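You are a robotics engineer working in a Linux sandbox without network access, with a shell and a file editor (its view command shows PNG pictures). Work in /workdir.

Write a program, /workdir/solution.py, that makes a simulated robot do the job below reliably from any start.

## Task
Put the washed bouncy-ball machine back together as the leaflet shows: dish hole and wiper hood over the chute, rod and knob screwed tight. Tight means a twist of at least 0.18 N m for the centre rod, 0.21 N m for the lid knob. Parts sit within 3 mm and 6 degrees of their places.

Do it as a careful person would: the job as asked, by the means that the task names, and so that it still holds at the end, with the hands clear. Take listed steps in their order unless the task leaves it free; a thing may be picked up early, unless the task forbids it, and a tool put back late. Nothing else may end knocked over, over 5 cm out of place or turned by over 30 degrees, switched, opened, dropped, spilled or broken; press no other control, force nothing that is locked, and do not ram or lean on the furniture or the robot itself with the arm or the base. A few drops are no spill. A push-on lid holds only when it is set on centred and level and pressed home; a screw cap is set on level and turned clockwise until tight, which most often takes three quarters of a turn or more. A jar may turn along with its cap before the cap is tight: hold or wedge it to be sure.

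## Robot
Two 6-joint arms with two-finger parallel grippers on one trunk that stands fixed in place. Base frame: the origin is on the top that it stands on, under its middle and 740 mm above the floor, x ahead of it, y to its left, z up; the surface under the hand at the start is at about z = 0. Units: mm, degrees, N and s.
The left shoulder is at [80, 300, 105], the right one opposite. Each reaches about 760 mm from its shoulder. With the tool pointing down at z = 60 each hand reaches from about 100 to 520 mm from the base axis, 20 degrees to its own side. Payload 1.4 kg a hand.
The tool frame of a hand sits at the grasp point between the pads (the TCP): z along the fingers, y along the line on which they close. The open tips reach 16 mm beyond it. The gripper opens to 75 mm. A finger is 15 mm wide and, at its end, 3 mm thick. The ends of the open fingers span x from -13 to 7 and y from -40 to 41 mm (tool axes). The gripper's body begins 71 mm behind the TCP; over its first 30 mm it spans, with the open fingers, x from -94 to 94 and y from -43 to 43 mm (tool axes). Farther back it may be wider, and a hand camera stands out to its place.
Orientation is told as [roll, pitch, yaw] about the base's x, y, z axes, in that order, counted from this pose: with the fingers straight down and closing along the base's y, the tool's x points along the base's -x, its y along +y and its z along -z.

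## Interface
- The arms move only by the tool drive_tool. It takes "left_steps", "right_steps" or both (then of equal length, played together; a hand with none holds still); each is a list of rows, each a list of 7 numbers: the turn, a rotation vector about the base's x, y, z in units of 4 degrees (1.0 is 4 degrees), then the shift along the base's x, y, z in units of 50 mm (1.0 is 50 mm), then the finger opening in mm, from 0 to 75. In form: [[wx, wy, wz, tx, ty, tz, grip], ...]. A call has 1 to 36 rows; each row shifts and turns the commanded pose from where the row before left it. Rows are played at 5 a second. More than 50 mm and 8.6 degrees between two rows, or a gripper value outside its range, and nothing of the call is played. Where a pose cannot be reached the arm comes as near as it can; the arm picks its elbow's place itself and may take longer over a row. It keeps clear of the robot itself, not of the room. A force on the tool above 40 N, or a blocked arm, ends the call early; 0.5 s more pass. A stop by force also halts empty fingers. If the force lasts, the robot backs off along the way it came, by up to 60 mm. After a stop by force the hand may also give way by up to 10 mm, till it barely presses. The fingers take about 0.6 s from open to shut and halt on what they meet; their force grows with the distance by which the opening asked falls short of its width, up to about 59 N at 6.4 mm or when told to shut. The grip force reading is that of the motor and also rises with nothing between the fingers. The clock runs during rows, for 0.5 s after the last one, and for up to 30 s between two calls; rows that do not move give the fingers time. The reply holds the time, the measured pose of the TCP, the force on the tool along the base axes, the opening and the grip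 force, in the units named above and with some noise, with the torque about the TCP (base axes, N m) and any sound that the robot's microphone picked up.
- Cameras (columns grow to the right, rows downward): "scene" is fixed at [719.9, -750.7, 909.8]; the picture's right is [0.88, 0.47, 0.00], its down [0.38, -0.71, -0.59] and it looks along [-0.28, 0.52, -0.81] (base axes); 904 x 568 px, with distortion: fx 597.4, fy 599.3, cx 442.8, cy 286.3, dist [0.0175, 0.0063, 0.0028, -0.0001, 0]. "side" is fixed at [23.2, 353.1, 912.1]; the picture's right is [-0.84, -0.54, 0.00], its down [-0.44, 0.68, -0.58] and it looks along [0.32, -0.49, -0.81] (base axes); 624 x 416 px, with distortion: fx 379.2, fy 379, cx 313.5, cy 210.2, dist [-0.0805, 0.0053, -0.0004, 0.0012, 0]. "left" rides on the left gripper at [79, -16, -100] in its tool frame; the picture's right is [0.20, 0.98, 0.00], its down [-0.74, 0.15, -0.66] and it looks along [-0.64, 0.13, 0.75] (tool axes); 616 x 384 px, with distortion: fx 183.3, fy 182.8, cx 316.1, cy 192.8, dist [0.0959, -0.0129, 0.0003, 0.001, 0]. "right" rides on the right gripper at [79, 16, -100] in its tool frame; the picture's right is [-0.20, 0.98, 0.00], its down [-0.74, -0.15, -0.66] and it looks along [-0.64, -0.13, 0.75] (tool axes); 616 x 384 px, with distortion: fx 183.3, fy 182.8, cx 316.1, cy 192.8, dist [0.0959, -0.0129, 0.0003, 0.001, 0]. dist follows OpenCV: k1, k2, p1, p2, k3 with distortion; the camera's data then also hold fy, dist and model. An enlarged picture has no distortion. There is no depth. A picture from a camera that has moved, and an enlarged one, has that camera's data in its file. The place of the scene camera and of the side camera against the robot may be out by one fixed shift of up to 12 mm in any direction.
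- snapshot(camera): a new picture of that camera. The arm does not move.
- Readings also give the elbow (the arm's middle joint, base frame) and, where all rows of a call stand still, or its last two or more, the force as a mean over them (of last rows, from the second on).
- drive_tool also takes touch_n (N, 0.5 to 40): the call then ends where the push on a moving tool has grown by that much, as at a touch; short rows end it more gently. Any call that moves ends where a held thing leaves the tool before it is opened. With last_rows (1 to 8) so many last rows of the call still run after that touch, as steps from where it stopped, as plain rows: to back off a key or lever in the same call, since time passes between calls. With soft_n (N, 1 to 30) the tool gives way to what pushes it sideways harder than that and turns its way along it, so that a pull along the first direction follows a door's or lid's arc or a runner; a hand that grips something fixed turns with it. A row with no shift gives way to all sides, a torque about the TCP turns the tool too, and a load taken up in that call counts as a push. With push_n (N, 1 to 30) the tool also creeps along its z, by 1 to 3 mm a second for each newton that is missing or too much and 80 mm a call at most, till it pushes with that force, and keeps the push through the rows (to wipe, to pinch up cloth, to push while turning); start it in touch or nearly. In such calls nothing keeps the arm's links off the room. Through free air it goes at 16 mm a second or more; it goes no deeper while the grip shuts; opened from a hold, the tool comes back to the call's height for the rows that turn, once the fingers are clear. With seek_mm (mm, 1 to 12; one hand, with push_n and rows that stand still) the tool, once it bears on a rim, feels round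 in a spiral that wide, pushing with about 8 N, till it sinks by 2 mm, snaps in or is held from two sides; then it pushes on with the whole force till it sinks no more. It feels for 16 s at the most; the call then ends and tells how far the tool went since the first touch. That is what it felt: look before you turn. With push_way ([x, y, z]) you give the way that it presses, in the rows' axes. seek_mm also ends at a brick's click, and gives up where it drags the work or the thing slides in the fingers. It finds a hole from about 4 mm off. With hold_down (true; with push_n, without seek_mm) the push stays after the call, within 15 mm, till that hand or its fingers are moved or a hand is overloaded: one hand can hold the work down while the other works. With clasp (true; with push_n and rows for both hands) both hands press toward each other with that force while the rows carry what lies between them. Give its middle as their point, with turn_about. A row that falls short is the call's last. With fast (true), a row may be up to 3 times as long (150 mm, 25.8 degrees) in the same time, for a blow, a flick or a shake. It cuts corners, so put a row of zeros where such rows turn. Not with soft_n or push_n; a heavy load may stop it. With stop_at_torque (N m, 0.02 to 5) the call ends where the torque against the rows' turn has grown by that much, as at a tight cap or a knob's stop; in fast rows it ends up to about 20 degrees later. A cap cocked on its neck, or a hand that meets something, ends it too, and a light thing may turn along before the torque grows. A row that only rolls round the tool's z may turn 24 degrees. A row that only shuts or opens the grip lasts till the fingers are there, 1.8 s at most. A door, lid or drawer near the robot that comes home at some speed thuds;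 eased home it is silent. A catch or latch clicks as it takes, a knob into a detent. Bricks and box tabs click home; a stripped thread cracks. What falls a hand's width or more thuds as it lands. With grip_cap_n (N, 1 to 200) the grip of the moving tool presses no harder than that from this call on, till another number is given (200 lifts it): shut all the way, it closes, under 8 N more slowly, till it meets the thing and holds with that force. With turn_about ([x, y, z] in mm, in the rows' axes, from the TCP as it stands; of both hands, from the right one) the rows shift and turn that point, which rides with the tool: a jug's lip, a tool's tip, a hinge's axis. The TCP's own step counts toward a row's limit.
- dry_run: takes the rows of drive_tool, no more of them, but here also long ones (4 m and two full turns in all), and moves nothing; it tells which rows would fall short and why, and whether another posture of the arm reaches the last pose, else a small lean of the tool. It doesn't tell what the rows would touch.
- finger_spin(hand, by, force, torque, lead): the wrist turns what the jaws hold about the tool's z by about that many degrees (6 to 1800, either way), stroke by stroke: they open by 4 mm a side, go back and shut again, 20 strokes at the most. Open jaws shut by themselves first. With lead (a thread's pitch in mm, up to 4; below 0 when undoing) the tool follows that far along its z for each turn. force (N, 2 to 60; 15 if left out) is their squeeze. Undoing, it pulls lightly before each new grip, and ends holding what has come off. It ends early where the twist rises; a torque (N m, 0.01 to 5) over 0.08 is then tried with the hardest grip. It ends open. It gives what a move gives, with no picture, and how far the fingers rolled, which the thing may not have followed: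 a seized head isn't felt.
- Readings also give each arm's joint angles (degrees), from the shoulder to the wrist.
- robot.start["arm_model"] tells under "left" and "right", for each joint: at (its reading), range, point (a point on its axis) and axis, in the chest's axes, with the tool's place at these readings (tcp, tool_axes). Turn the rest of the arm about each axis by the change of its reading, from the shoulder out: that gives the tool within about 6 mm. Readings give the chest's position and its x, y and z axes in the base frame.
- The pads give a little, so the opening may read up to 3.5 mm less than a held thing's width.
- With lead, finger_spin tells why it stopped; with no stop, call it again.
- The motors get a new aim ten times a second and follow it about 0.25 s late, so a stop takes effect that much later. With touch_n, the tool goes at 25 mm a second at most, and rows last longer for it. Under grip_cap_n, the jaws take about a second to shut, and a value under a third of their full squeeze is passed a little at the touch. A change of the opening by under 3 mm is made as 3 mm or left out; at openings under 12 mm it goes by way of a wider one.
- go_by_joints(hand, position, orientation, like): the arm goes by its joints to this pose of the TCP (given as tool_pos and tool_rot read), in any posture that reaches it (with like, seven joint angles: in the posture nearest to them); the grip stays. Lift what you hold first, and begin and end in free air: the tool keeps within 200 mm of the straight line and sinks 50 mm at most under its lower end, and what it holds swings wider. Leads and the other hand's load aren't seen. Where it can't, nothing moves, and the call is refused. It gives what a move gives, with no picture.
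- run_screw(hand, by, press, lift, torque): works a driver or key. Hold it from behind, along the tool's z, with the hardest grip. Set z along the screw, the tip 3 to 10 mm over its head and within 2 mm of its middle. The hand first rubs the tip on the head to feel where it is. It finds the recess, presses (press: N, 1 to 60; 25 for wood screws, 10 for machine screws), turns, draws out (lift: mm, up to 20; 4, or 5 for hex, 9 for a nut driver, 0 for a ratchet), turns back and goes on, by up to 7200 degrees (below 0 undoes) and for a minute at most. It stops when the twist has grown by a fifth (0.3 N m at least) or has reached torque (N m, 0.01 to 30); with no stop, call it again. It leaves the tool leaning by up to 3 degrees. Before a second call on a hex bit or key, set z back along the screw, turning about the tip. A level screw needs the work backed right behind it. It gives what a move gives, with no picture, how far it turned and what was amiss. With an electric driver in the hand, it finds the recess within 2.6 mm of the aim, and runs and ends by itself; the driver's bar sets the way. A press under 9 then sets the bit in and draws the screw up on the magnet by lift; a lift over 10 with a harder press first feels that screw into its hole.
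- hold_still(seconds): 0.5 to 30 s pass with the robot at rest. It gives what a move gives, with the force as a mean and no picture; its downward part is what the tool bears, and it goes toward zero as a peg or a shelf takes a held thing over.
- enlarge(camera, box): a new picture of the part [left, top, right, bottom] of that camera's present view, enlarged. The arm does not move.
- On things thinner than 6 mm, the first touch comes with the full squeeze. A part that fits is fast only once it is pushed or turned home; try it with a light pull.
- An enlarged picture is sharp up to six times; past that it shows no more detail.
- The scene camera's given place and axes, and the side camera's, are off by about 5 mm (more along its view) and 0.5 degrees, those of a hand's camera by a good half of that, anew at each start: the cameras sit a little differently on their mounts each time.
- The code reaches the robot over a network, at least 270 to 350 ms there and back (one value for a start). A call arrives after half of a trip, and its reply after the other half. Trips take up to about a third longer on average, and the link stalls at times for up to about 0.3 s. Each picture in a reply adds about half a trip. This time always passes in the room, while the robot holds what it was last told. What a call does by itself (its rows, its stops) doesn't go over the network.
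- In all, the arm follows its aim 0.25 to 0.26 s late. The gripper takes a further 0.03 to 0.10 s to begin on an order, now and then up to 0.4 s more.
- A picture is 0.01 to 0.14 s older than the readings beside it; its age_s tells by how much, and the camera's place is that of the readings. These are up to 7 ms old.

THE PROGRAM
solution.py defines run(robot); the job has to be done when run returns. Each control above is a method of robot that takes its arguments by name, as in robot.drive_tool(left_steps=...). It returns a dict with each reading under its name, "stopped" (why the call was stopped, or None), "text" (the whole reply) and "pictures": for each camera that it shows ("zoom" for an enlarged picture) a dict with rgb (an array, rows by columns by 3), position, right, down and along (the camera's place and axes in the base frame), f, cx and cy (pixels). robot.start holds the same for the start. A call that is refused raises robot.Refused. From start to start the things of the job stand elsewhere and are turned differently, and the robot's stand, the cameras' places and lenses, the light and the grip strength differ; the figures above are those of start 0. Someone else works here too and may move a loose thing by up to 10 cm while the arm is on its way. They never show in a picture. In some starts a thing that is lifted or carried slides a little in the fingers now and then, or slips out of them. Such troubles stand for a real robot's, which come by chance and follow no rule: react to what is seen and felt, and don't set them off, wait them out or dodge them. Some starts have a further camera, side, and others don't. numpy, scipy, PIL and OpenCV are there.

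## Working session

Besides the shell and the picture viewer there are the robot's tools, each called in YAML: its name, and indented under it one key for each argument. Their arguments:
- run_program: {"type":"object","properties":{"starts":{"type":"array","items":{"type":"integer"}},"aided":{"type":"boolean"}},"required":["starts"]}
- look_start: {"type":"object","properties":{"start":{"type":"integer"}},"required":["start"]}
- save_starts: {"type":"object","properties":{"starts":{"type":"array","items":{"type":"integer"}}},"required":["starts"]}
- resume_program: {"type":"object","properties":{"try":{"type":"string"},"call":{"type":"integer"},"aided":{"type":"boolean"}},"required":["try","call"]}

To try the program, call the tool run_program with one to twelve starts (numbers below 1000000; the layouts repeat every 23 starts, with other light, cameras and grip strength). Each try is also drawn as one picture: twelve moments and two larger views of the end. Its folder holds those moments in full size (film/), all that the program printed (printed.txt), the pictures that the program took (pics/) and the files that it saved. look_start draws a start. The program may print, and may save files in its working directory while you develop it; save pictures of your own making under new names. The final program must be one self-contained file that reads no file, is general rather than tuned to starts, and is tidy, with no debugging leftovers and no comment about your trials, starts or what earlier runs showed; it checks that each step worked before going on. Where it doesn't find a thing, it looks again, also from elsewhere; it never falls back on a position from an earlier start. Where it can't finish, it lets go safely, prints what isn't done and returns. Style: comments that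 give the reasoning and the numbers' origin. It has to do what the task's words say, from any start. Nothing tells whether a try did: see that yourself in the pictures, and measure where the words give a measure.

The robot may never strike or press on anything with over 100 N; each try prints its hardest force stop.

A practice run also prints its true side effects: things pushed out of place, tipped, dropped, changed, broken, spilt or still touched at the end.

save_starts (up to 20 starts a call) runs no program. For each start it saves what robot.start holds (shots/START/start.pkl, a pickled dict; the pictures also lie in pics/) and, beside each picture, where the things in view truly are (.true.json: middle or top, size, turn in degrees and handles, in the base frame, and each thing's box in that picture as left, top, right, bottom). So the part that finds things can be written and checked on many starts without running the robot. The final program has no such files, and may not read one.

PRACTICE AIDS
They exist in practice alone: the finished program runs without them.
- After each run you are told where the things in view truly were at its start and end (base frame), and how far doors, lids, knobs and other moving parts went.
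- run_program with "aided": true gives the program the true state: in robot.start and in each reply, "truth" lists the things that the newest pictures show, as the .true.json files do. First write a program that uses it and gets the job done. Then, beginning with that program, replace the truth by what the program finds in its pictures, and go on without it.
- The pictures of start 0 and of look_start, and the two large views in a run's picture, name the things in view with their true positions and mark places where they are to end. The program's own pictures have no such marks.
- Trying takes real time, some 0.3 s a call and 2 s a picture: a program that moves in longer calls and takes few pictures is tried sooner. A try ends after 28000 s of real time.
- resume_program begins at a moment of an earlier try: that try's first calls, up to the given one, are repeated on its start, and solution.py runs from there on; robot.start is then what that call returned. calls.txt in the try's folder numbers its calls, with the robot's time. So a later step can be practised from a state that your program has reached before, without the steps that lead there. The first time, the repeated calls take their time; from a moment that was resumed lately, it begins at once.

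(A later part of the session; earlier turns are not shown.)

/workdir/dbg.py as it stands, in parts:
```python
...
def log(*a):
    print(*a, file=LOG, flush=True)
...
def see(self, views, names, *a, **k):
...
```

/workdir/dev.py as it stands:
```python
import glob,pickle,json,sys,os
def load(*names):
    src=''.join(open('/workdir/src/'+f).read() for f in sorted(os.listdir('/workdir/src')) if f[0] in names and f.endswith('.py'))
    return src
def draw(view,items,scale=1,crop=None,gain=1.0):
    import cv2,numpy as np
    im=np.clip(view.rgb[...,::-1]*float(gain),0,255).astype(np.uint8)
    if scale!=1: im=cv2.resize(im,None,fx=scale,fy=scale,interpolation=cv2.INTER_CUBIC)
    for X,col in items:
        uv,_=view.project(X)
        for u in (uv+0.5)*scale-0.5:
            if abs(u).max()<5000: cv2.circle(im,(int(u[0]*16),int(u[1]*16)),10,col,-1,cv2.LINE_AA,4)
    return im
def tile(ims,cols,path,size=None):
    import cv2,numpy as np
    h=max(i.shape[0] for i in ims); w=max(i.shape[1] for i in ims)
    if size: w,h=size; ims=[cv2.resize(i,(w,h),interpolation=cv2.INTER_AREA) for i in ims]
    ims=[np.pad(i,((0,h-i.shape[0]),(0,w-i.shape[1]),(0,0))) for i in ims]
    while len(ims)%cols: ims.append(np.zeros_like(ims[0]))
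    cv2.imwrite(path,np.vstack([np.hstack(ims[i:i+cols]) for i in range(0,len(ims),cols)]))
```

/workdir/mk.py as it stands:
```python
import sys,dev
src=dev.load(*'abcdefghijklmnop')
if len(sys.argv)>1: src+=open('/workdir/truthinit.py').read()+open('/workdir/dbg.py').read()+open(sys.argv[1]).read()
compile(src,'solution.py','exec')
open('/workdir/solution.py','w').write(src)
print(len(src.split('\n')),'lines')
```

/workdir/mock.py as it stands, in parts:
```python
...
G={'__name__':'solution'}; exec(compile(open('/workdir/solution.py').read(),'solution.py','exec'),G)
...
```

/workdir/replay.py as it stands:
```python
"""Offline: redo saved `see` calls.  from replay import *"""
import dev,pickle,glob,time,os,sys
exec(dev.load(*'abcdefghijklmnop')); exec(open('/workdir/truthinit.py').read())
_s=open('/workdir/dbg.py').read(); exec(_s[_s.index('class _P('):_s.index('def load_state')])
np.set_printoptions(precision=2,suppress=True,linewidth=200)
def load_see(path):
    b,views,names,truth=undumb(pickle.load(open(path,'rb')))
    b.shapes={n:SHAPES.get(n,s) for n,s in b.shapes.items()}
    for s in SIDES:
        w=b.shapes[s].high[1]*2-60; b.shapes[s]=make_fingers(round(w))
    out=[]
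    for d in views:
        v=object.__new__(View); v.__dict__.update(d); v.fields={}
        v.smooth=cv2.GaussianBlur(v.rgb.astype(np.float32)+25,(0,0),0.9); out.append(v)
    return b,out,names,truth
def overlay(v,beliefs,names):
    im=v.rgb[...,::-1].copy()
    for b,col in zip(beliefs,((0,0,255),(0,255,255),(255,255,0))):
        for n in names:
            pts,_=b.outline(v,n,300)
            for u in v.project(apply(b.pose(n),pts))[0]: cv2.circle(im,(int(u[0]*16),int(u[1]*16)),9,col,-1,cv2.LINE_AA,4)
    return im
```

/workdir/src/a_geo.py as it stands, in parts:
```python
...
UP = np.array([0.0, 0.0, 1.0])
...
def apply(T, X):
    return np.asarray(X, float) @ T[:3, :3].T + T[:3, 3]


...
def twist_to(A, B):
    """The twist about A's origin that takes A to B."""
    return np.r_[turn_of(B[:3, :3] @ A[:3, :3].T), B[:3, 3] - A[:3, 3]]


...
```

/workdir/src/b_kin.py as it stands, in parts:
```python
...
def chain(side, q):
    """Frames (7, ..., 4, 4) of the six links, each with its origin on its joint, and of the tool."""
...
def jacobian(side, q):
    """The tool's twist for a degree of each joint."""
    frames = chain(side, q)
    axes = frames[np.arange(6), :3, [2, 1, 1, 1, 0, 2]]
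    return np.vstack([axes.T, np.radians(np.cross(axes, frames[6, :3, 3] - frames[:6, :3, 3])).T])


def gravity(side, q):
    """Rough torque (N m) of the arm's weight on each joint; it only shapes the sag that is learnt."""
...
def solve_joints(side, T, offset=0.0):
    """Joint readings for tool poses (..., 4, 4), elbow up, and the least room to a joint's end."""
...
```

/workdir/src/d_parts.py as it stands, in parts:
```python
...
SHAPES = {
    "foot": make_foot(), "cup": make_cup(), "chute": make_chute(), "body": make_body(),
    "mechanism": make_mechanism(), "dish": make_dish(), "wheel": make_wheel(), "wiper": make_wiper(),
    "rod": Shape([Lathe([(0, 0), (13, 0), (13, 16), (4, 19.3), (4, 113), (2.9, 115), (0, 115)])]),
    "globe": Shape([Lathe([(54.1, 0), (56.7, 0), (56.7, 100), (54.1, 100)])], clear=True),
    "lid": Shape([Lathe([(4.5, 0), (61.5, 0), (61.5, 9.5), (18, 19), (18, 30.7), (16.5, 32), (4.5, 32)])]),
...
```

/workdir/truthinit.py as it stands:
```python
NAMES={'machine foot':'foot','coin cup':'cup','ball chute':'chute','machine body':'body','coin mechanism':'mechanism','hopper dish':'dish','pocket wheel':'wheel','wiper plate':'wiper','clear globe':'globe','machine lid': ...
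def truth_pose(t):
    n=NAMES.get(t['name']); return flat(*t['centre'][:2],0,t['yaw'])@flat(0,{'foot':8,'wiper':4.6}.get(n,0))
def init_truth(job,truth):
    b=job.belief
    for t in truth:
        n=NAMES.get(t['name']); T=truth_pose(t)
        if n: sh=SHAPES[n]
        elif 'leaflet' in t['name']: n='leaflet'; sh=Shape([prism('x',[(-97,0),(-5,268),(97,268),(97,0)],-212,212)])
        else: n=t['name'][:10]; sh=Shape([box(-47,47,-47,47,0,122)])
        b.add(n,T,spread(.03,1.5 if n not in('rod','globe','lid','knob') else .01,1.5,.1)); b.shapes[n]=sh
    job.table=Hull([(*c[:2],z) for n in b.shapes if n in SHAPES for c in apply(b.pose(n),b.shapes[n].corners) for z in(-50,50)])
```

```bash
cd /workdir; cut -c1-200 runs/014_start5/log.txt | head -45; echo; grep -v drive_tool runs/014_start11/log.txt | cut -c1-220 | sed -n 12,125p
```

```text
 see #1 ['left'] 0.2s left 0.77 
 see #2 ['right'] 0.1s right 0.68 
>> plan #2 cup
   leg right lean -10 low 24 cost 3.8 goal [ 298.65 -119.99   12.  ]
>> park #2 left
  #3 t6 drive_tool l rows=20  pos [143.2, 401.5, 360.5] F [0.7, -0.3, -0.4] M [0.02, -0.02, 0.06] w 75.0  
>> pick #3 cup 
  #4 t15 drive_tool r rows=35  pos [181.6, -171.4, 101.5] F [-0.2, 0.4, 0.8] M [0.0, 0.03, 0.0] w 75.0  
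 see #5 ['right'] 0.6s cup 0.97 err[ 0.1 -0.  -0.1] yaw-0.0 tilt0.0/0.0
  #6 t19 drive_tool r rows=13  pos [186.8, -178.6, 61.0] F [0.1, 0.3, 1.2] M [0.0, 0.04, -0.01] w 75.0  
 see #7 ['right'] 0.1s cup 0.95 err[ 0.1  0.1 -0.1] yaw-0.1 tilt0.0/0.0
  #8 t22 drive_tool r rows=7  pos [187.0, -178.8, 41.4] F [0.8, 0.0, 1.1] M [0.01, 0.02, 0.02] w 75.0  
 see #9 ['right'] 0.1s cup 0.95 err[ 0.   0.1 -0.1] yaw-0.0 tilt0.0/0.0
  #10 t24 drive_tool r rows=4  pos [186.5, -178.5, 41.2] F [0.5, -0.3, 1.0] M [-0.03, -0.01, 0.02] w 75.0  
 see #11 ['right'] 0.1s cup 0.95 err[ 0.   0.1 -0.1] yaw-0.0 tilt0.0/0.0
  #12 t27 drive_tool r rows=3  pos [186.2, -178.3, 41.1] F [0.1, 0.4, 0.6] M [0.04, 0.02, 0.0] w 54.9  
  #13 t29 drive_tool r rows=10  pos [186.9, -179.8, 93.7] F [0.1, 0.7, -1.1] M [0.03, -0.03, 0.02] w 54.9  
 see #14 ['right'] 0.1s cup 0.63 err[ 0.3  0.3 -0.2] yaw1.4 tilt1.8/0.0
>> insert #14 cup 
  #15 t38 drive_tool r rows=36  pos [186.3, -157.8, 88.4] F [0.6, 0.8, 0.7] M [-0.01, 0.01, 0.04] w 54.9  
  #16 t44 drive_tool r rows=27  pos [261.7, -147.5, 78.6] F [-9.4, -6.0, 5.1] M [0.32, -0.8, -0.24] w 54.9  
 see #17 ['right'] 0.7s cup 0.97 err[4.2 5.9 0.3] yaw0.9 tilt7.1/9.0; foot 0.25 err[-29.   53.    0.3] yaw1.0 tilt0.0/0.0
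  #18 t49 drive_tool r rows=14  pos [293.0, -134.2, 55.9] F [-9.5, -7.1, 6.5] M [0.24, -0.85, -0.33] w 54.9  
 see #19 ['right'] 0.6s cup 0.96 err[4.9 7.  1.5] yaw0.3 tilt1.3/3.0; foot 0.23 err[-54.   42.    0.3] yaw1.0 tilt0.0/0.0
  #20 t53 drive_tool r rows=10  pos [293.2, -134.4, 55.7] F [-15.0, -8.3, 6.4] M [0.31, -1.02, -0.39] w 54.9  
 see #21 ['right'] 0.7s cup 0.96 err[5.1 6.2 1.1] yaw0.8 tilt1.4/3.0; foot 0.24 err[-54.   41.    0.3] yaw1.0 tilt0.0/0.0
  #22 t57 drive_tool r rows=10  pos [294.2, -135.1, 55.2] F [-10.9, -5.3, 8.4] M [0.2, -0.99, -0.45] w 54.9  
 see #23 ['right'] 0.6s cup 0.97 err[5.  5.8 1.8] yaw0.1 tilt1.0/3.0; foot 0.25 err[-54.   41.    0.3] yaw1.0 tilt0.0/0.0
  #24 t61 drive_tool r rows=10  pos [294.3, -134.4, 55.1] F [-11.9, -7.1, 8.4] M [0.3, -0.92, -0.4] w 54.9  
 see #25 ['right'] 0.6s cup 0.97 err[5.4 6.5 1.6] yaw0.1 tilt0.8/3.0; foot 0.23 err[-54.   41.    0.3] yaw1.0 tilt0.0/0.0
  #26 t64 drive_tool r rows=9  pos [305.7, -130.4, 46.1] F [-6.6, -7.7, 13.8] M [0.29, -0.53, -0.31] w 54.9  
 see #27 ['right'] 0.7s cup 0.96 err[4.5 7.3 1.4] yaw0.9 tilt1.8/0.0; foot 0.24 err[-62.   37.    0.3] yaw0.0 tilt0.0/0.0
<< insert [ 0.81 -1.56 -0.1   9.34  3.5   1.52]
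   TRUE seat miss [ 57.1 -34.    0.1] yaw -1.0 tilt 0.0 (#27)
>> release #27 cup 
  #28 t68 drive_tool r rows=5  pos [306.2, -130.2, 46.3] F [-11.5, -6.4, 9.5] M [0.25, -0.57, -0.35] w 54.9  
  #29 t69 drive_tool r rows=3  pos [318.0, -127.5, 42.7] F [-10.1, -6.2, 5.1] M [0.32, -0.47, -0.28] w 62.2  
  #30 t72 drive_tool r rows=8  pos [326.0, -130.6, 50.1] F [-7.1, -4.4, -3.5] M [0.21, -0.15, -0.18] w 62.5  
 see #31 ['right'] 0.8s foot 0.22 err[-72.   32.    0.3] yaw-1.0 tilt0.0/0.0; cup 0.62 err[-11.    4.9   2.3] yaw-0.0 tilt1.3/0.0
   TRUE seat miss [ 50.2 -32.7   0.1] yaw 2.0 tilt 0.0 (#31)
== state cup at call 31
>> plan #31 chute
   leg left lean 40 low 12 cost 1.2 goal [297.33 -46.4   12.  ]
>> park #31 right
  #32 t80 drive_tool r rows=30  pos [188.0, -379.9, 381.6] F [0.3, -3.3, -0.4] M [0.02, 0.0, 0.12] w 62.9  

>> insert #14 cup 
 see #17 ['right'] 0.6s cup 0.94 err[-0.4 -0.1 -0.7] yaw0.9 tilt1.3/2.0; foot 0.78 err[ 0.2 -0.6  0.3] yaw-0.0 tilt0.0/0.0
 see #19 ['right'] 0.1s cup 0.96 err[-0.4 -0.4 -0.9] yaw0.2 tilt0.3/1.0; foot 0.78 err[ 0.  -0.6  0.3] yaw-0.0 tilt0.0/0.0
 see #21 ['right'] 0.2s cup 0.92 err[-1.1 -0.8 -0.8] yaw0.9 tilt0.5/1.0; foot 0.79 err[ 0.  -0.5  0.3] yaw-0.0 tilt0.0/0.0
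 see #23 ['right'] 0.2s cup 0.94 err[-0.1 -0.1 -0.3] yaw0.8 tilt0.1/1.0; foot 0.79 err[-0.1 -0.5  0.3] yaw-0.0 tilt0.0/0.0
 see #25 ['right'] 0.2s cup 0.97 err[-0.4 -0.9 -0.1] yaw0.8 tilt0.1/1.0; foot 0.79 err[-0.1 -0.5  0.3] yaw-0.1 tilt0.0/0.0
 see #27 ['right'] 0.1s cup 0.92 err[-1.2 -1.  -0.8] yaw1.2 tilt1.2/1.0; foot 0.81 err[-0.5 -0.1  0.3] yaw0.0 tilt0.1/0.0
<< insert [-0.84  0.98  0.21 -1.43 -0.83  0.34]
   TRUE seat miss [-0.2  0.3  1.1] yaw -1.0 tilt 1.0 (#27)
>> release #27 cup 
 see #31 ['right'] 0.1s foot 0.78 err[-0.4 -0.3  0.3] yaw0.0 tilt0.0/0.0; cup 0.99 err[-1.  -1.2  0.9] yaw-0.2 tilt1.3/0.0
   TRUE seat miss [ 0.7 -0.   0.1] yaw 0.0 tilt 0.0 (#31)
== state cup at call 31
>> plan #31 chute
   leg right lean 30 low 17 cost 2.5 goal [ 324.18 -213.77   12.02]
>> park #31 left
>> pick #32 chute 
 see #34 ['right'] 0.1s chute 0.89 err[-0.6  0.8 -0.5] yaw-0.6 tilt0.0/0.0
 see #36 ['right'] 0.2s chute 0.90 err[-0.5  1.  -0.5] yaw-0.6 tilt0.0/0.0
 see #38 ['right'] 0.1s chute 0.85 err[-0.5  1.  -0.5] yaw-0.6 tilt0.0/0.0
 see #40 ['right'] 0.1s chute 0.89 err[-0.5  1.1 -0.5] yaw-0.6 tilt0.0/0.0
 see #43 ['right'] 0.2s chute 0.89 err[0.2 0.6 0.3] yaw-0.5 tilt1.8/2.0
>> insert #43 chute 
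 see #47 ['right'] 0.2s chute 0.89 err[-0.1 -1.1 -0.1] yaw-0.7 tilt1.2/1.0; foot 0.75 err[ 0.3 -0.9  0.3] yaw-0.2 tilt0.0/0.0; cup 0.78 
 see #49 ['right'] 0.2s chute 0.87 err[ 0.4 -1.6  0.5] yaw-0.2 tilt0.7/0.0; foot 0.72 err[ 0.2 -1.   0.3] yaw-0.2 tilt0.0/0.0; cup 0.68 
 see #51 ['right'] 0.2s chute 0.87 err[ 0.  -1.4 -0.1] yaw-0.3 tilt0.3/0.0; foot 0.71 err[ 0.2 -0.9  0.3] yaw-0.1 tilt0.0/0.0; cup 0.68 
 see #53 ['right'] 0.1s chute 0.88 err[ 0.2 -0.6  0.4] yaw-1.1 tilt0.1/0.0; foot 0.71 err[ 0.2 -0.9  0.3] yaw-0.1 tilt0.0/0.0; cup 0.69 
 see #55 ['right'] 0.2s chute 0.89 err[-0.4 -0.7 -0.2] yaw-1.1 tilt0.1/0.0; foot 0.69 err[ 0.2 -0.9  0.3] yaw-0.1 tilt0.0/0.0; cup 0.68 
 see #57 ['right'] 0.2s chute 0.89 err[ 0.6 -0.2  0.1] yaw-0.6 tilt1.0/1.0; foot 0.71 err[ 0.5 -0.5  0.2] yaw-0.1 tilt0.1/0.0; cup 0.71 
<< insert [ 1.01 -0.17 -0.51 -1.37  1.97  6.6 ]
   TRUE seat miss [-1.   1.8  6.5] yaw 0.0 tilt 1.0 (#57)
>> release #57 chute 
 see #61 ['right'] 0.2s foot 0.75 err[ 0.4 -0.7  0.3] yaw-0.1 tilt0.1/0.0; cup 0.68 err[-0.9 -2.7  0.5] yaw-0.3 tilt3.0/0.0; chute 0.77 
   TRUE seat miss [-0.   1.5  3.5] yaw 1.0 tilt 7.0 (#61)
== state chute at call 61
>> plan #61 body
   leg left lean 40 low 76 cost 1.2 goal [120. -90.   0.]
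>> park #61 right
>> pick #63 body 
 see #65 ['left'] 0.7s body 0.85 err[ 0.3 -0.   0. ] yaw-1.8 tilt0.0/0.0
 see #67 ['left'] 0.1s body 0.83 err[ 0.4 -0.1  0. ] yaw-1.6 tilt0.0/0.0
 see #69 ['left'] 0.2s body 0.83 err[ 0.4 -0.1  0. ] yaw-1.6 tilt0.0/0.0
 see #71 ['left'] 0.2s body 0.83 err[ 0.4 -0.1  0. ] yaw-1.6 tilt0.0/0.0
 see #73 ['left'] 0.2s body 0.83 err[ 0.4 -0.1  0. ] yaw-1.5 tilt0.0/0.0
 see #75 ['left'] 0.1s body 0.84 err[ 0.5 -0.1  0. ] yaw-1.6 tilt0.1/0.0
 see #77 ['left'] 0.0s body 0.84 err[ 0.5 -0.1  0. ] yaw-1.5 tilt0.1/0.0
 see #80 ['left'] 0.4s body 0.83 err[0.7 0.  0.8] yaw-1.6 tilt5.2/5.0
>> put_down #80 body 
 see #87 ['left'] 0.6s body 0.83 err[-2.4 -5.6 -0. ] yaw0.7 tilt0.0/0.0
>> plan #87 body
   leg right lean 40 low 76 cost 1.2 goal [ 309.68 -172.23   11.96]
>> park #87 left
>> pick #89 body 
 see #92 ['right'] 0.3s body 0.89 err[-2.5 -0.1  0. ] yaw-0.0 tilt0.0/0.0
 see #94 ['right'] 0.2s body 0.89 err[-2.2 -0.   0. ] yaw-0.1 tilt0.0/0.0
 see #96 ['right'] 0.2s body 0.89 err[-2.3  0.1  0. ] yaw-0.1 tilt0.1/0.0
 see #98 ['right'] 0.2s body 0.84 err[-2.   0.3  0. ] yaw-0.1 tilt0.1/0.0
 see #101 ['right'] 0.4s body 0.87 err[-0.5  0.9  0.8] yaw0.1 tilt3.8/4.0
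>> insert #101 body 
 see #104 ['right'] 0.2s body 0.90 err[ 2.1 -2.2  0.6] yaw-0.3 tilt3.0/3.0; foot None err[ 0.3 -0.6  0.3] yaw0.1 tilt0.0/0.0; cup None ; chute None 
 see #106 ['right'] 0.2s body 0.88 err[ 1.3 -1.2 -0. ] yaw-0.3 tilt0.5/1.0; foot 0.78 err[ 0.5 -0.7  0.3] yaw0.2 tilt0.1/0.0; cup None ; chute None 
 see #108 ['right'] 0.2s body 0.90 err[ 0.8 -1.1 -0.4] yaw0.0 tilt0.3/0.0; foot 0.77 err[ 0.7 -0.9  0.3] yaw0.2 tilt0.1/0.0; cup None ; chute None 
 see #110 ['right'] 0.1s body 0.90 err[ 1.3 -1.1 -0. ] yaw0.2 tilt0.3/0.0; foot 0.77 err[ 0.8 -0.9  0.3] yaw0.2 tilt0.1/0.0; cup None ; chute None 
 see #112 ['right'] 0.2s body 0.90 err[ 1.6 -0.8 -0.7] yaw0.2 tilt0.2/0.0; foot 0.76 err[ 0.9 -1.   0.3] yaw0.2 tilt0.2/0.0; cup None ; chute None 
 see #114 ['right'] 0.2s body 0.90 err[ 1.5 -1.   0. ] yaw0.0 tilt0.4/0.0; foot 0.88 err[ 0.5 -0.6  0.3] yaw-0.1 tilt0.2/0.0; cup None ; chute None 
<< insert [ 0.07 -0.53  0.1   1.22 -0.86 -0.01]
   TRUE seat miss [-0.4 -0.4  0. ] yaw 0.0 tilt 0.0 (#114)
>> release #114 body 
 see #118 ['right'] 0.2s foot 0.77 err[ 0.8 -0.8  0.3] yaw-0.3 tilt0.4/0.0; cup 0.94 err[-0.2 -1.8  0.9] yaw-0.6 tilt3.0/0.0; chute 0.92 ; body 0.92 
   TRUE seat miss [-0.4 -0.4  0. ] yaw 0.0 tilt 0.0 (#118)
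== state body at call 118
>> plan #118 mechanism
   leg right lean 30 low 39 cost 0.8 goal [ 328.64 -224.48   55.82]
>> park #118 left
>> pick #118 mechanism 
 see #120 ['right'] 0.1s mechanism 0.71 err[ 0.2 -0.5 -0. ] yaw-0.2 tilt0.0/0.0
 see #122 ['right'] 0.2s mechanism 0.77 err[ 0.5 -0.5 -0. ] yaw-0.2 tilt0.0/0.0
 see #124 ['right'] 0.0s mechanism 0.77 err[ 0.5 -0.5 -0. ] yaw-0.2 tilt0.0/0.0
 see #126 ['right'] 0.2s mechanism 0.79 err[ 0.5 -0.5 -0. ] yaw-0.1 tilt0.0/0.0
 see #128 ['right'] 0.0s mechanism 0.79 err[ 0.6 -0.5 -0. ] yaw-0.1 tilt0.0/0.0
 see #131 ['right'] 0.2s mechanism 0.75 err[ 0.7 -0.5  0.5] yaw0.1 tilt1.5/2.0
>> insert #131 mechanism 
 see #133 ['right'] 0.2s mechanism 0.77 err[ 0.2 -0.8  0.5] yaw-0.2 tilt0.6/1.0; foot 0.75 err[ 1.  -0.5  0.3] yaw-0.0 tilt0.3/0.0; cup 0.91 ; chute 0.62 ; body 0.84 
 see #135 ['right'] 0.2s mechanism 0.76 err[-0.2 -0.5  0.6] yaw0.5 tilt0.7/1.0; foot 0.72 err[ 0.9 -0.4  0.4] yaw0.1 tilt0.2/0.0; cup 0.92 ; chute 0.53 ; body 0.87 
 see #137 ['right'] 0.3s mechanism 0.76 err[-0.2 -0.1  0.5] yaw0.2 tilt0.3/0.0; foot 0.70 err[ 0.9 -0.3  0.4] yaw0.1 tilt0.2/0.0; cup 0.94 ; chute 0.56 ; body 0.90 
 see #139 ['right'] 0.2s mechanism 0.77 err[ 0.5 -0.5  0.4] yaw0.3 tilt0.2/0.0; foot 0.71 err[ 0.9 -0.4  0.4] yaw0.1 tilt0.2/0.0; cup 0.95 ; chute 0.54 ; body 0.90 
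 see #141 ['right'] 0.1s mechanism 0.76 err[-0.2  0.2  0.1] yaw0.3 tilt0.2/0.0; foot 0.74 err[ 0.9 -0.4  0.4] yaw0.2 tilt0.2/0.0; cup 0.95 ; chute 0.53 ; body 0.88 
 see #143 ['right'] 0.2s mechanism 0.53 err[ 0.3 -1.5 -2.3] yaw-0.4 tilt14.8/13.0; foot 0.35 err[ 0.9 -0.4  0.4] yaw0.2 tilt0.2/0.0; cup None ; chute None ; body 0.22 
<< insert [  4.25 -14.32   0.4   58.98  18.83  54.7 ]
   TRUE seat miss [55.9 -1.2 56. ] yaw 1.0 tilt 13.0 (#143)
>> release #143 mechanism 
 see #147 ['right'] 0.2s foot None err[ 0.9 -0.4  0.4] yaw0.2 tilt0.2/0.0; cup None err[-0.1 -1.2  0.9] yaw0.4 tilt2.4/0.0; chute None ; body None ; mechanism 0.33 
   TRUE seat miss [39.5  0.5 56. ] yaw -11.0 tilt 0.0 (#147)
== state mechanism at call 147
>> plan #147 dish
   leg right lean 30 low 13 cost 1.1 goal [ 310.17 -171.91  105.08]
>> park #147 left
>> pick #147 dish 
 see #149 ['right'] 0.2s dish 0.81 err[-1.6  0.5 -0. ] yaw-0.0 tilt0.0/0.0
 see #151 ['right'] 0.2s dish 0.80 err[-1.7  0.7 -0. ] yaw-0.1 tilt0.0/0.0
 see #153 ['right'] 0.1s dish 0.79 err[-1.5  0.6 -0. ] yaw-0.2 tilt0.0/0.0
 see #155 ['right'] 0.1s dish 0.77 err[-1.2  0.5 -0. ] yaw-0.2 tilt0.0/0.0
 see #157 ['right'] 0.0s dish 0.78 err[-1.2  0.5 -0. ] yaw-0.2 tilt0.0/0.0
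 see #159 ['right'] 0.0s dish 0.77 err[-1.2  0.5 -0. ] yaw-0.2 tilt0.0/0.0
 see #162 ['right'] 0.2s dish 0.75 err[-0.3  0.  -0.8] yaw-0.1 tilt2.7/3.0
>> insert #162 dish 
 see #164 ['right'] 0.3s dish 0.77 err[ 1.3 -0.2 -0.5] yaw-0.0 tilt1.7/2.0; foot 0.67 err[ 1.2 -0.1  0.3] yaw0.3 tilt0.4/0.0; cup 0.78 ; chute 0.51 ; body 0.86 ; mechanism 0.44 
 see #166 ['right'] 0.2s dish 0.77 err[1.2 0.1 0.1] yaw0.0 tilt1.0/1.0; foot 0.74 err[1.1 0.1 0.3] yaw0.2 tilt0.3/0.0; cup 0.70 ; chute 0.49 ; body 0.88 ; mechanism None 
 see #168 ['right'] 0.3s dish 0.76 err[0.8 0.1 0.6] yaw-0.1 tilt0.5/1.0; foot 0.74 err[1.  0.2 0.3] yaw0.2 tilt0.3/0.0; cup 0.67 ; chute 0.51 ; body 0.89 ; mechanism None 
 see #170 ['right'] 0.2s dish 0.68 err[ 1.3  1.2 -0.5] yaw0.1 tilt8.9/9.0; foot 0.85 err[1.6 1.3 0.2] yaw-0.2 tilt0.3/0.0; cup 0.74 ; chute 0.64 ; body 0.92 ; mechanism None 
 see #172 ['right'] 0.4s dish 0.63 err[ 2.1  1.1 -0.6] yaw-0.2 tilt8.8/9.0; foot 0.85 err[1.8 1.1 0.2] yaw-0.1 tilt0.3/0.0; cup 0.77 ; chute 0.65 ; body 0.93 ; mechanism None 
 see #174 ['right'] 0.2s dish 0.63 err[ 1.8  0.5 -0.6] yaw-0.3 tilt8.8/9.0; foot 0.85 err[1.8 1.1 0.2] yaw-0.1 tilt0.3/0.0; cup 0.82 ; chute 0.66 ; body 0.94 ; mechanism None 
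 see #176 ['right'] 0.2s dish 0.64 err[ 2.2  0.5 -0.5] yaw-0.3 tilt8.9/9.0; foot 0.88 err[1.8 1.  0.2] yaw-0.1 tilt0.3/0.0; cup 0.82 ; chute 0.70 ; body 0.94 ; mechanism None 
 see #178 ['right'] 0.3s dish 0.74 err[ 1.7  1.  -0.4] yaw0.4 tilt11.8/12.0; foot 0.90 err[2.2 1.3 0. ] yaw0.2 tilt0.4/0.0; cup 0.82 ; chute 0.72 ; body 0.92 ; mechanism None 
```

View /workdir/runs/014_start5/film.png

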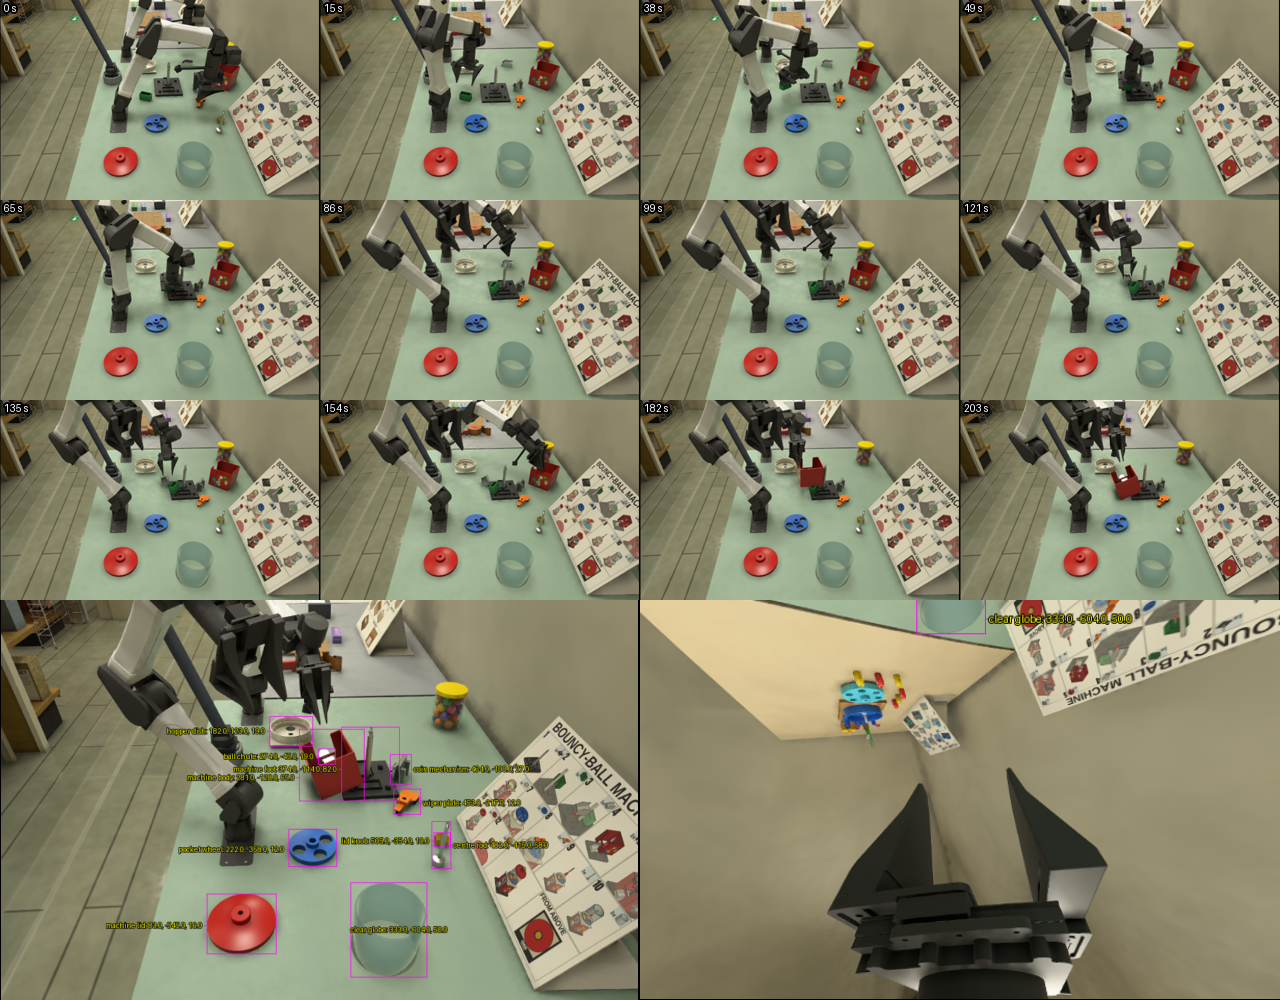

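```bash
cd /workdir
cat > /tmp/t.py <<'EOF'
from replay import *
from scipy.optimize import least_squares
D=[]
for r in ['014_start5','014_start11','014_start20']:
    for n,side,aim,read,held,T,F,M in pickle.load(open(f'runs/{r}/lags.pkl','rb')):
        if r=='014_start5' and 15<n<32: continue
        qa,q=solve_joints(side,aim)[0],solve_joints(side,read)[0]
        fr=chain(side,q); axes=fr[np.arange(6),:3,[2,1,1,1,0,2]]
        tau=np.zeros(6)
        if held:
            c=apply(fr[6]@T,SHAPES[held].middle); tau=(axes*np.cross(c-fr[:6,:3,3],UP*1e-3)).sum(1)
        D.append((r,n,side,held,qa-q,gravity(side,q),tau,F))
for r in sorted({(d[0],d[2]) for d in D}):
    E=[d for d in D if (d[0],d[2])==r and not d[3]]
    L=np.array([d[4] for d in E]);G=np.array([d[5] for d in E])
    if len(E)>3: print(r,len(E),'mean',np.median(L,0),'mad',1.5*np.median(abs(L-np.median(L,0)),0), 'g',G.mean(0))
for d in D:
    if d[3] and d[0]!='014_start20': print(d[0][4:],d[1],d[2][0],d[3][:5],d[4],d[6][1:],d[7][2])
EOF
python3 - < /tmp/t.py
```

```text
('014_start11', 'left') 9 mean [ 0.05 -0.07  0.1  -0.07  0.06  0.05] mad [0.36 0.2  0.22 0.12 0.48 0.17] g [ 0.    4.98  5.25  1.1  -0.05 -0.  ]
('014_start11', 'right') 25 mean [ 0.2   0.    0.03 -0.27  0.09  0.45] mad [0.23 0.32 0.48 0.38 0.34 0.43] g [ 0.    5.6   5.6   0.64  0.11 -0.  ]
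('014_start20', 'left') 5 mean [-0.06 -0.12  0.38 -0.48 -0.1  -0.03] mad [0.03 0.4  0.1  0.07 0.25 0.08] g [ 0.   12.34  6.21  1.03  0.23  0.  ]
('014_start5', 'left') 11 mean [ 0.12  0.26  0.23 -0.3   0.12  0.14] mad [0.09 0.12 0.33 0.26 0.11 0.19] g [ 0.    8.57  6.07  1.28 -0.02 -0.  ]
('014_start5', 'right') 5 mean [-0.19  0.08  0.23 -0.31  0.23 -0.05] mad [0.44 0.21 0.07 0.07 0.14 0.46] g [ 0.    2.04  4.21  0.38 -0.1  -0.  ]
start5 13 r cup [ 0.09 -0.12 -0.29  0.13  0.18  0.28] [-0.14 -0.15  0.1   0.03 -0.  ] -1.1
start5 40 l chute [ 0.02 -0.75 -0.59 -0.21 -0.09  0.07] [-0.39 -0.35 -0.11 -0.01  0.  ] -1.9
start5 42 l chute [ 0.03  0.04 -0.48 -0.47  0.22  0.21] [-0.4  -0.34 -0.1   0.04  0.  ] -1.7
start5 44 l chute [ 0.07  0.15 -0.14 -0.52  0.35  0.07] [-0.4  -0.33 -0.1   0.04  0.  ] 0.7
start5 46 l chute [ 0.07  0.14 -0.09 -0.47  0.09  0.28] [-0.4  -0.34 -0.1   0.03  0.  ] -0.6
start5 48 l chute [ 0.   -0.15 -0.16 -0.57  0.05 -0.  ] [-0.4  -0.33 -0.1   0.03  0.  ] -0.6
start5 50 l chute [-0.04 -0.21 -0.33 -0.43  0.01 -0.26] [-0.4  -0.34 -0.1   0.03  0.  ] -1.0
start5 70 l body [ 0.04 -1.46 -0.82 -3.8  -0.31  0.52] [-0.61 -0.43 -0.18 -0.03  0.04] -4.9
start5 72 l body [ 0.03 -1.29 -1.41 -3.31  0.4   1.03] [-0.44 -0.44 -0.2   0.01  0.05] -1.9
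start5 74 l body [ 0.33 -0.7  -0.84 -2.91  0.72  1.12] [-0.44 -0.45 -0.21  0.01  0.05] -1.9
start5 76 l body [ 0.04 -0.79 -0.11 -3.09 -0.48  0.63] [-0.45 -0.45 -0.21  0.    0.05] -1.6
start5 78 l body [ 0.12 -1.06 -0.03 -2.68 -0.46  0.3 ] [-0.45 -0.45 -0.21  0.    0.05] -1.7
start5 80 l body [ 0.15 -0.71 -0.4  -2.33 -0.06  0.46] [-0.45 -0.45 -0.21  0.    0.05] -2.2
start11 13 r cup [ 0.08 -0.07 -0.47  0.42 -0.13 -0.04] [-0.17 -0.23  0.02 -0.08  0.  ] -1.5
start11 16 r cup [ 0.05  0.11 -0.15 -0.06  0.34 -0.15] [-0.26 -0.21  0.03  0.06 -0.  ] -0.9
start11 18 r cup [0.11 0.24 0.03 0.02 0.27 0.25] [-0.26 -0.21  0.03  0.06 -0.  ] 0.8
start11 20 r cup [ 0.24  0.26  0.02 -0.11  0.24  0.31] [-0.26 -0.21  0.04  0.06 -0.  ] 1.2
start11 22 r cup [ 0.16  0.46 -0.48  0.21  0.2   0.31] [-0.25 -0.21  0.04  0.06 -0.  ] 1.0
start11 24 r cup [0.25 0.07 0.06 0.11 0.12 0.23] [-0.26 -0.21  0.04  0.06 -0.  ] 0.1
start11 42 r chute [ 0.16 -0.73 -0.66 -0.17 -0.1   0.23] [-0.44 -0.3  -0.05 -0.05  0.  ] -1.8
start11 46 r chute [ 0.17 -0.21 -0.39  0.28 -0.72 -0.12] [-0.25 -0.23  0.02 -0.06 -0.  ] -0.8
start11 48 r chute [ 0.4  -0.41  0.63 -0.51 -0.11  0.33] [-0.25 -0.22  0.02 -0.06 -0.  ] -0.6
start11 50 r chute [ 0.24 -0.3   0.38 -0.4   0.04  0.09] [-0.25 -0.22  0.02 -0.06 -0.  ] -0.1
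start11 52 r chute [ 0.07 -0.19  0.4  -0.46 -0.22  0.03] [-0.25 -0.22  0.02 -0.06 -0.  ] 0.0
start11 54 r chute [ 0.01 -0.03 -0.02 -0.14 -0.25 -0.07] [-0.25 -0.22  0.02 -0.06 -0.  ] -0.8
start11 79 l body [ 0.18 -1.12 -1.53 -1.97  0.02  0.34] [-0.46 -0.36 -0.11 -0.04  0.03] -3.7
start11 82 l body [-0.32 -0.42 -1.2  -1.22  1.01  0.75] [-0.37 -0.33 -0.08  0.05  0.03] -2.6
start11 83 l body [ 0.03 -0.62 -0.5  -1.81  1.38  0.61] [-0.37 -0.33 -0.07  0.06  0.03] -2.1
start11 100 r body [ 0.24 -0.18 -1.19 -2.18 -0.6  -0.3 ] [-0.18 -0.35 -0.11 -0.04 -0.03] -4.8
start11 103 r body [-0.03 -0.65 -0.7  -2.15  1.37 -0.06] [-0.25 -0.32 -0.1   0.05 -0.03] -3.3
start11 105 r body [ 0.05 -0.96 -0.57 -2.26  1.2  -0.5 ] [-0.25 -0.35 -0.1   0.06 -0.03] -2.6
start11 107 r body [ 0.07 -0.69 -0.43 -2.52  1.12 -0.74] [-0.25 -0.35 -0.1   0.06 -0.03] -1.9
start11 109 r body [ 0.03 -0.5  -0.55 -2.42  1.24 -0.64] [-0.25 -0.35 -0.1   0.06 -0.03] -2.5
start11 111 r body [ 0.42 -0.52 -0.61 -2.25  1.57 -0.32] [-0.25 -0.35 -0.1   0.06 -0.03] -1.6
start11 130 r mecha [ 0.26 -0.42 -0.44 -0.73  0.07  0.27] [-0.49 -0.33 -0.08  0.01  0.  ] -2.9
start11 132 r mecha [ 0.32 -0.68  0.05 -1.03  0.06  0.35] [-0.26 -0.33 -0.09 -0.01  0.  ] -2.3
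start11 134 r mecha [ 0.29 -0.9   0.01 -1.13 -0.05  0.22] [-0.26 -0.33 -0.09 -0.01  0.  ] -0.6
start11 136 r mecha [ 0.61 -0.49 -0.29 -1.14  0.08  0.69] [-0.26 -0.34 -0.09 -0.01  0.  ] -0.5
start11 138 r mecha [ 0.82 -0.56 -0.14 -1.27  0.19  1.12] [-0.26 -0.34 -0.09 -0.01  0.  ] -1.0
start11 140 r mecha [ 0.66 -0.73  0.12 -1.32  0.22  1.08] [-0.26 -0.34 -0.09 -0.01  0.  ] -0.9
start11 161 r dish [ 0.31 -0.16 -1.14 -0.56  0.25  0.54] [-0.4  -0.35 -0.1   0.02 -0.03] -2.7
start11 163 r dish [ 1.04 -0.66  0.09 -0.86  0.74  1.08] [-0.26 -0.34 -0.11  0.01 -0.03] -0.9
start11 165 r dish [ 1.1  -0.77  0.39 -1.28  0.97  0.89] [-0.26 -0.35 -0.11  0.02 -0.03] 0.2
start11 167 r dish [ 0.97 -0.64  0.06 -1.03  0.72  0.71] [-0.26 -0.35 -0.11  0.02 -0.03] 0.3
```

```bash
cd /workdir; grep -h -B1 TEXT runs/014_start*/log.txt | cut -c1-260 | head -40; sed -n '/#131 mech/,/#143 mech/p' runs/014_start11/log.txt | grep drive | cut -c1-150
```

```text
  #132 t310 drive_tool r rows=28  pos [326.3, -220.3, 195.1] F [-0.5, 1.0, -2.3] M [-0.04, 0.02, -0.04] w 11.8  
  #134 t313 drive_tool r rows=10  pos [325.6, -222.3, 172.2] F [1.6, -0.4, -0.6] M [-0.02, 0.01, 0.01] w 11.8  
  #136 t317 drive_tool r rows=10  pos [324.5, -223.0, 173.3] F [0.3, 0.1, -0.5] M [0.0, 0.04, 0.0] w 11.8  
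  #138 t320 drive_tool r rows=9  pos [326.2, -222.2, 174.1] F [1.1, -0.8, -1.0] M [0.02, 0.05, 0.04] w 11.8  
  #140 t324 drive_tool r rows=9  pos [326.4, -220.8, 174.8] F [1.2, -1.1, -0.9] M [0.0, 0.05, 0.04] w 11.8  
  #142 t330 drive_tool r rows=26  pos [370.2, -207.5, 165.1] F [-2.5, 0.5, 13.2] M [0.03, -0.17, -0.08] w 11.8  
```

```bash
cd /workdir; cat > /tmp/t.py <<'EOF'
from replay import *
for r in ['014_start11']:
    for n,side,aim,read,held,T,F,M in pickle.load(open(f'runs/{r}/lags.pkl','rb')):
        if side=='right' and n>55:
            qa,q=solve_joints(side,aim)[0],solve_joints(side,read)[0]
            tau=jacobian(side,q); tq=np.degrees(tau[3:].T@np.array(F))*1e-3+tau[:3].T@np.array(M)
            print(n,str(held)[:4],twist_to(read,aim),qa-q,'|',-tq*[.72,.72,.72,5.73,5.73,5.73])
EOF
python3 - < /tmp/t.py
```

```text
60 None [ 0.22 -0.2   0.06 -0.99  1.35  2.81] [ 0.18 -0.5  -0.08  0.29 -0.21  0.12] | [-0.04 -0.04 -0.05 -0.22  0.07 -0.13]
63 None [ 0.11 -0.23 -0.03 -0.61  1.91  0.5 ] [ 0.9  -0.16 -0.24  0.3   0.68  0.69] | [-0.04 -0.13 -0.12 -0.05  0.4  -0.04]
91 None [-0.13  0.25  0.19 -2.05 -0.39 -1.72] [ 0.51 -0.23  0.48 -0.28 -0.01  0.44] | [ 0.25  0.1   0.3   0.89 -1.29  0.26]
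93 None [ 0.15 -0.11 -0.08 -0.3   1.02 -1.43] [ 0.39 -0.16  0.46 -0.76  0.23  0.49] | [ 0.38  0.24  0.9   3.44 -1.44  0.89]
95 None [-0.15 -0.05 -0.12 -1.    0.27 -2.57] [ 0.64 -0.21  0.65 -0.76  0.43  0.77] | [ 0.12  0.    0.13  0.58 -0.7  -0.03]
97 None [-0.13 -0.1  -0.07 -0.93  0.71 -1.41] [ 0.71 -0.04  0.33 -0.66  0.47  0.78] | [ 0.22  0.02  0.14  0.43 -1.37  0.05]
100 body [ 3.54 -1.21  0.71  2.93 11.15 10.16] [ 0.24 -0.18 -1.19 -2.18 -0.6  -0.3 ] | [ 0.01 -0.58 -1.05 -1.38 -1.   -0.43]
103 body [ 1.63 -3.28 -0.84  7.77  1.73 12.05] [-0.03 -0.65 -0.7  -2.15  1.37 -0.06] | [-0.11 -0.61 -0.82 -2.56  1.59 -0.74]
105 body [ 1.67 -3.49 -0.34  8.96  3.77 13.43] [ 0.05 -0.96 -0.57 -2.26  1.2  -0.5 ] | [ 0.11 -0.49 -0.61 -1.06  0.58 -0.36]
107 body [ 1.45 -3.41 -0.11  9.21  4.19 11.88] [ 0.07 -0.69 -0.43 -2.52  1.12 -0.74] | [-0.11 -0.34 -0.46 -0.88  1.5  -0.82]
109 body [ 1.31 -3.33 -0.31  9.71  3.92 11.57] [ 0.03 -0.5  -0.55 -2.42  1.24 -0.64] | [-0.17 -0.49 -0.56 -0.82  1.84 -0.91]
111 body [ 1.24 -3.35 -0.35  8.68  4.66 11.77] [ 0.42 -0.52 -0.61 -2.25  1.57 -0.32] | [ 0.03 -0.27 -0.41 -0.99  0.88 -0.87]
117 None [ 0.25 -0.36 -0.28 -0.12  1.12  3.32] [ 0.39 -0.09 -0.49  0.27  0.51  0.45] | [ 0.12 -0.28 -0.54 -1.94 -0.21  0.08]
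119 None [ 0.01  0.3  -0.47  0.62  1.54 -2.41] [ 0.14  0.68 -0.66  0.36  0.18  0.61] | [ 0.03 -0.07 -0.48 -3.93 -0.26  0.32]
121 None [ 0.23 -0.38 -0.24  0.58  1.76  1.27] [ 0.17 -0.1  -0.   -0.27  0.15  0.39] | [-0.08 -0.28 -0.39 -2.04  0.13  0.2 ]
123 None [ 0.29 -0.35  0.01  0.25  1.86  1.29] [ 0.15 -0.19  0.14 -0.36 -0.03  0.18] | [-0.25 -0.4  -0.39 -1.65  0.69  0.15]
125 None [ 0.08  0.07  0.06 -0.35  1.64 -3.2 ] [ 0.16  0.21  0.37 -0.52 -0.05  0.14] | [ 0.09  0.02 -0.17 -1.45 -0.08 -0.1 ]
130 mech [ 0.74 -1.45 -0.01  3.32  4.01  7.04] [ 0.26 -0.42 -0.44 -0.73  0.07  0.27] | [ 0.18 -0.97 -1.07 -4.61 -0.24  0.12]
132 mech [ 0.54 -1.54 -0.02  2.29  2.3   4.33] [ 0.32 -0.68  0.05 -1.03  0.06  0.35] | [-0.19 -0.43 -0.59 -1.56  0.67 -0.38]
134 mech [ 0.66 -1.91  0.13  2.78  2.5   5.74] [ 0.29 -0.9   0.01 -1.13 -0.05  0.22] | [ 0.16 -0.19  0.04  1.54 -0.87  0.33]
136 mech [ 0.76 -1.74 -0.02  3.75  4.33  5.68] [ 0.61 -0.49 -0.29 -1.14  0.08  0.69] | [-0.   -0.14 -0.11 -0.05  0.04 -0.04]
138 mech [ 0.89 -1.72 -0.23  3.35  5.32  5.29] [ 0.82 -0.56 -0.14 -1.27  0.19  1.12] | [ 0.19 -0.26 -0.16  0.4  -0.79  0.38]
140 mech [ 0.85 -1.69 -0.37  2.76  4.29  4.63] [ 0.66 -0.73  0.12 -1.32  0.22  1.08] | [ 0.25 -0.25 -0.13  0.44 -1.19  0.51]
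146 None [ 0.24 -0.12 -0.24 -1.54  2.73  0.54] [ 0.74 -0.31  0.2  -0.13  0.63  0.78] | [-0.04  0.13 -0.15 -1.54  0.37 -0.2 ]
148 None [-0.26  0.07  0.06 -4.37  2.39 -1.4 ] [ 0.74  0.59 -0.44 -0.04  0.31  0.63] | [ 0.06 -0.23 -0.8  -4.38 -0.11 -0.3 ]
150 None [-0.24  0.18 -0.24 -2.98  2.09 -2.34] [ 0.49  0.63 -0.26 -0.28  0.23  0.74] | [ 0.35  0.21  0.29  1.14 -0.89  0.58]
152 None [-0.16  0.26 -0.31 -1.92  2.01 -3.75] [ 0.28  0.76 -0.06 -0.65  0.09  0.65] | [ 0.13  0.17  0.34  1.45 -0.42  0.06]
161 dish [ 1.72 -0.23 -0.27 -0.6   7.89  8.16] [ 0.31 -0.16 -1.14 -0.56  0.25  0.54] | [-0.02 -0.74 -0.68 -1.55 -0.1   0.03]
163 dish [ 0.47 -1.03 -0.22 -0.75  3.21  3.04] [ 1.04 -0.66  0.09 -0.86  0.74  1.08] | [-0.13 -0.22 -0.15  0.43  0.71 -0.12]
165 dish [ 0.37 -1.44 -0.11  0.47  3.29  2.26] [ 1.1  -0.77  0.39 -1.28  0.97  0.89] | [ 0.09 -0.09  0.12  1.15 -0.08 -0.15]
167 dish [ 0.51 -1.37  0.02  0.61  3.44  3.36] [ 0.97 -0.64  0.06 -1.03  0.72  0.71] | [-0.04 -0.04  0.07  0.42  0.47  0.  ]
181 None [-0.02 -0.12 -0.08 -2.5   2.62  1.26] [ 1.18 -0.19 -0.12 -0.02  0.87  0.93] | [-0.17 -0.37 -0.74 -2.92  0.64 -0.42]
```

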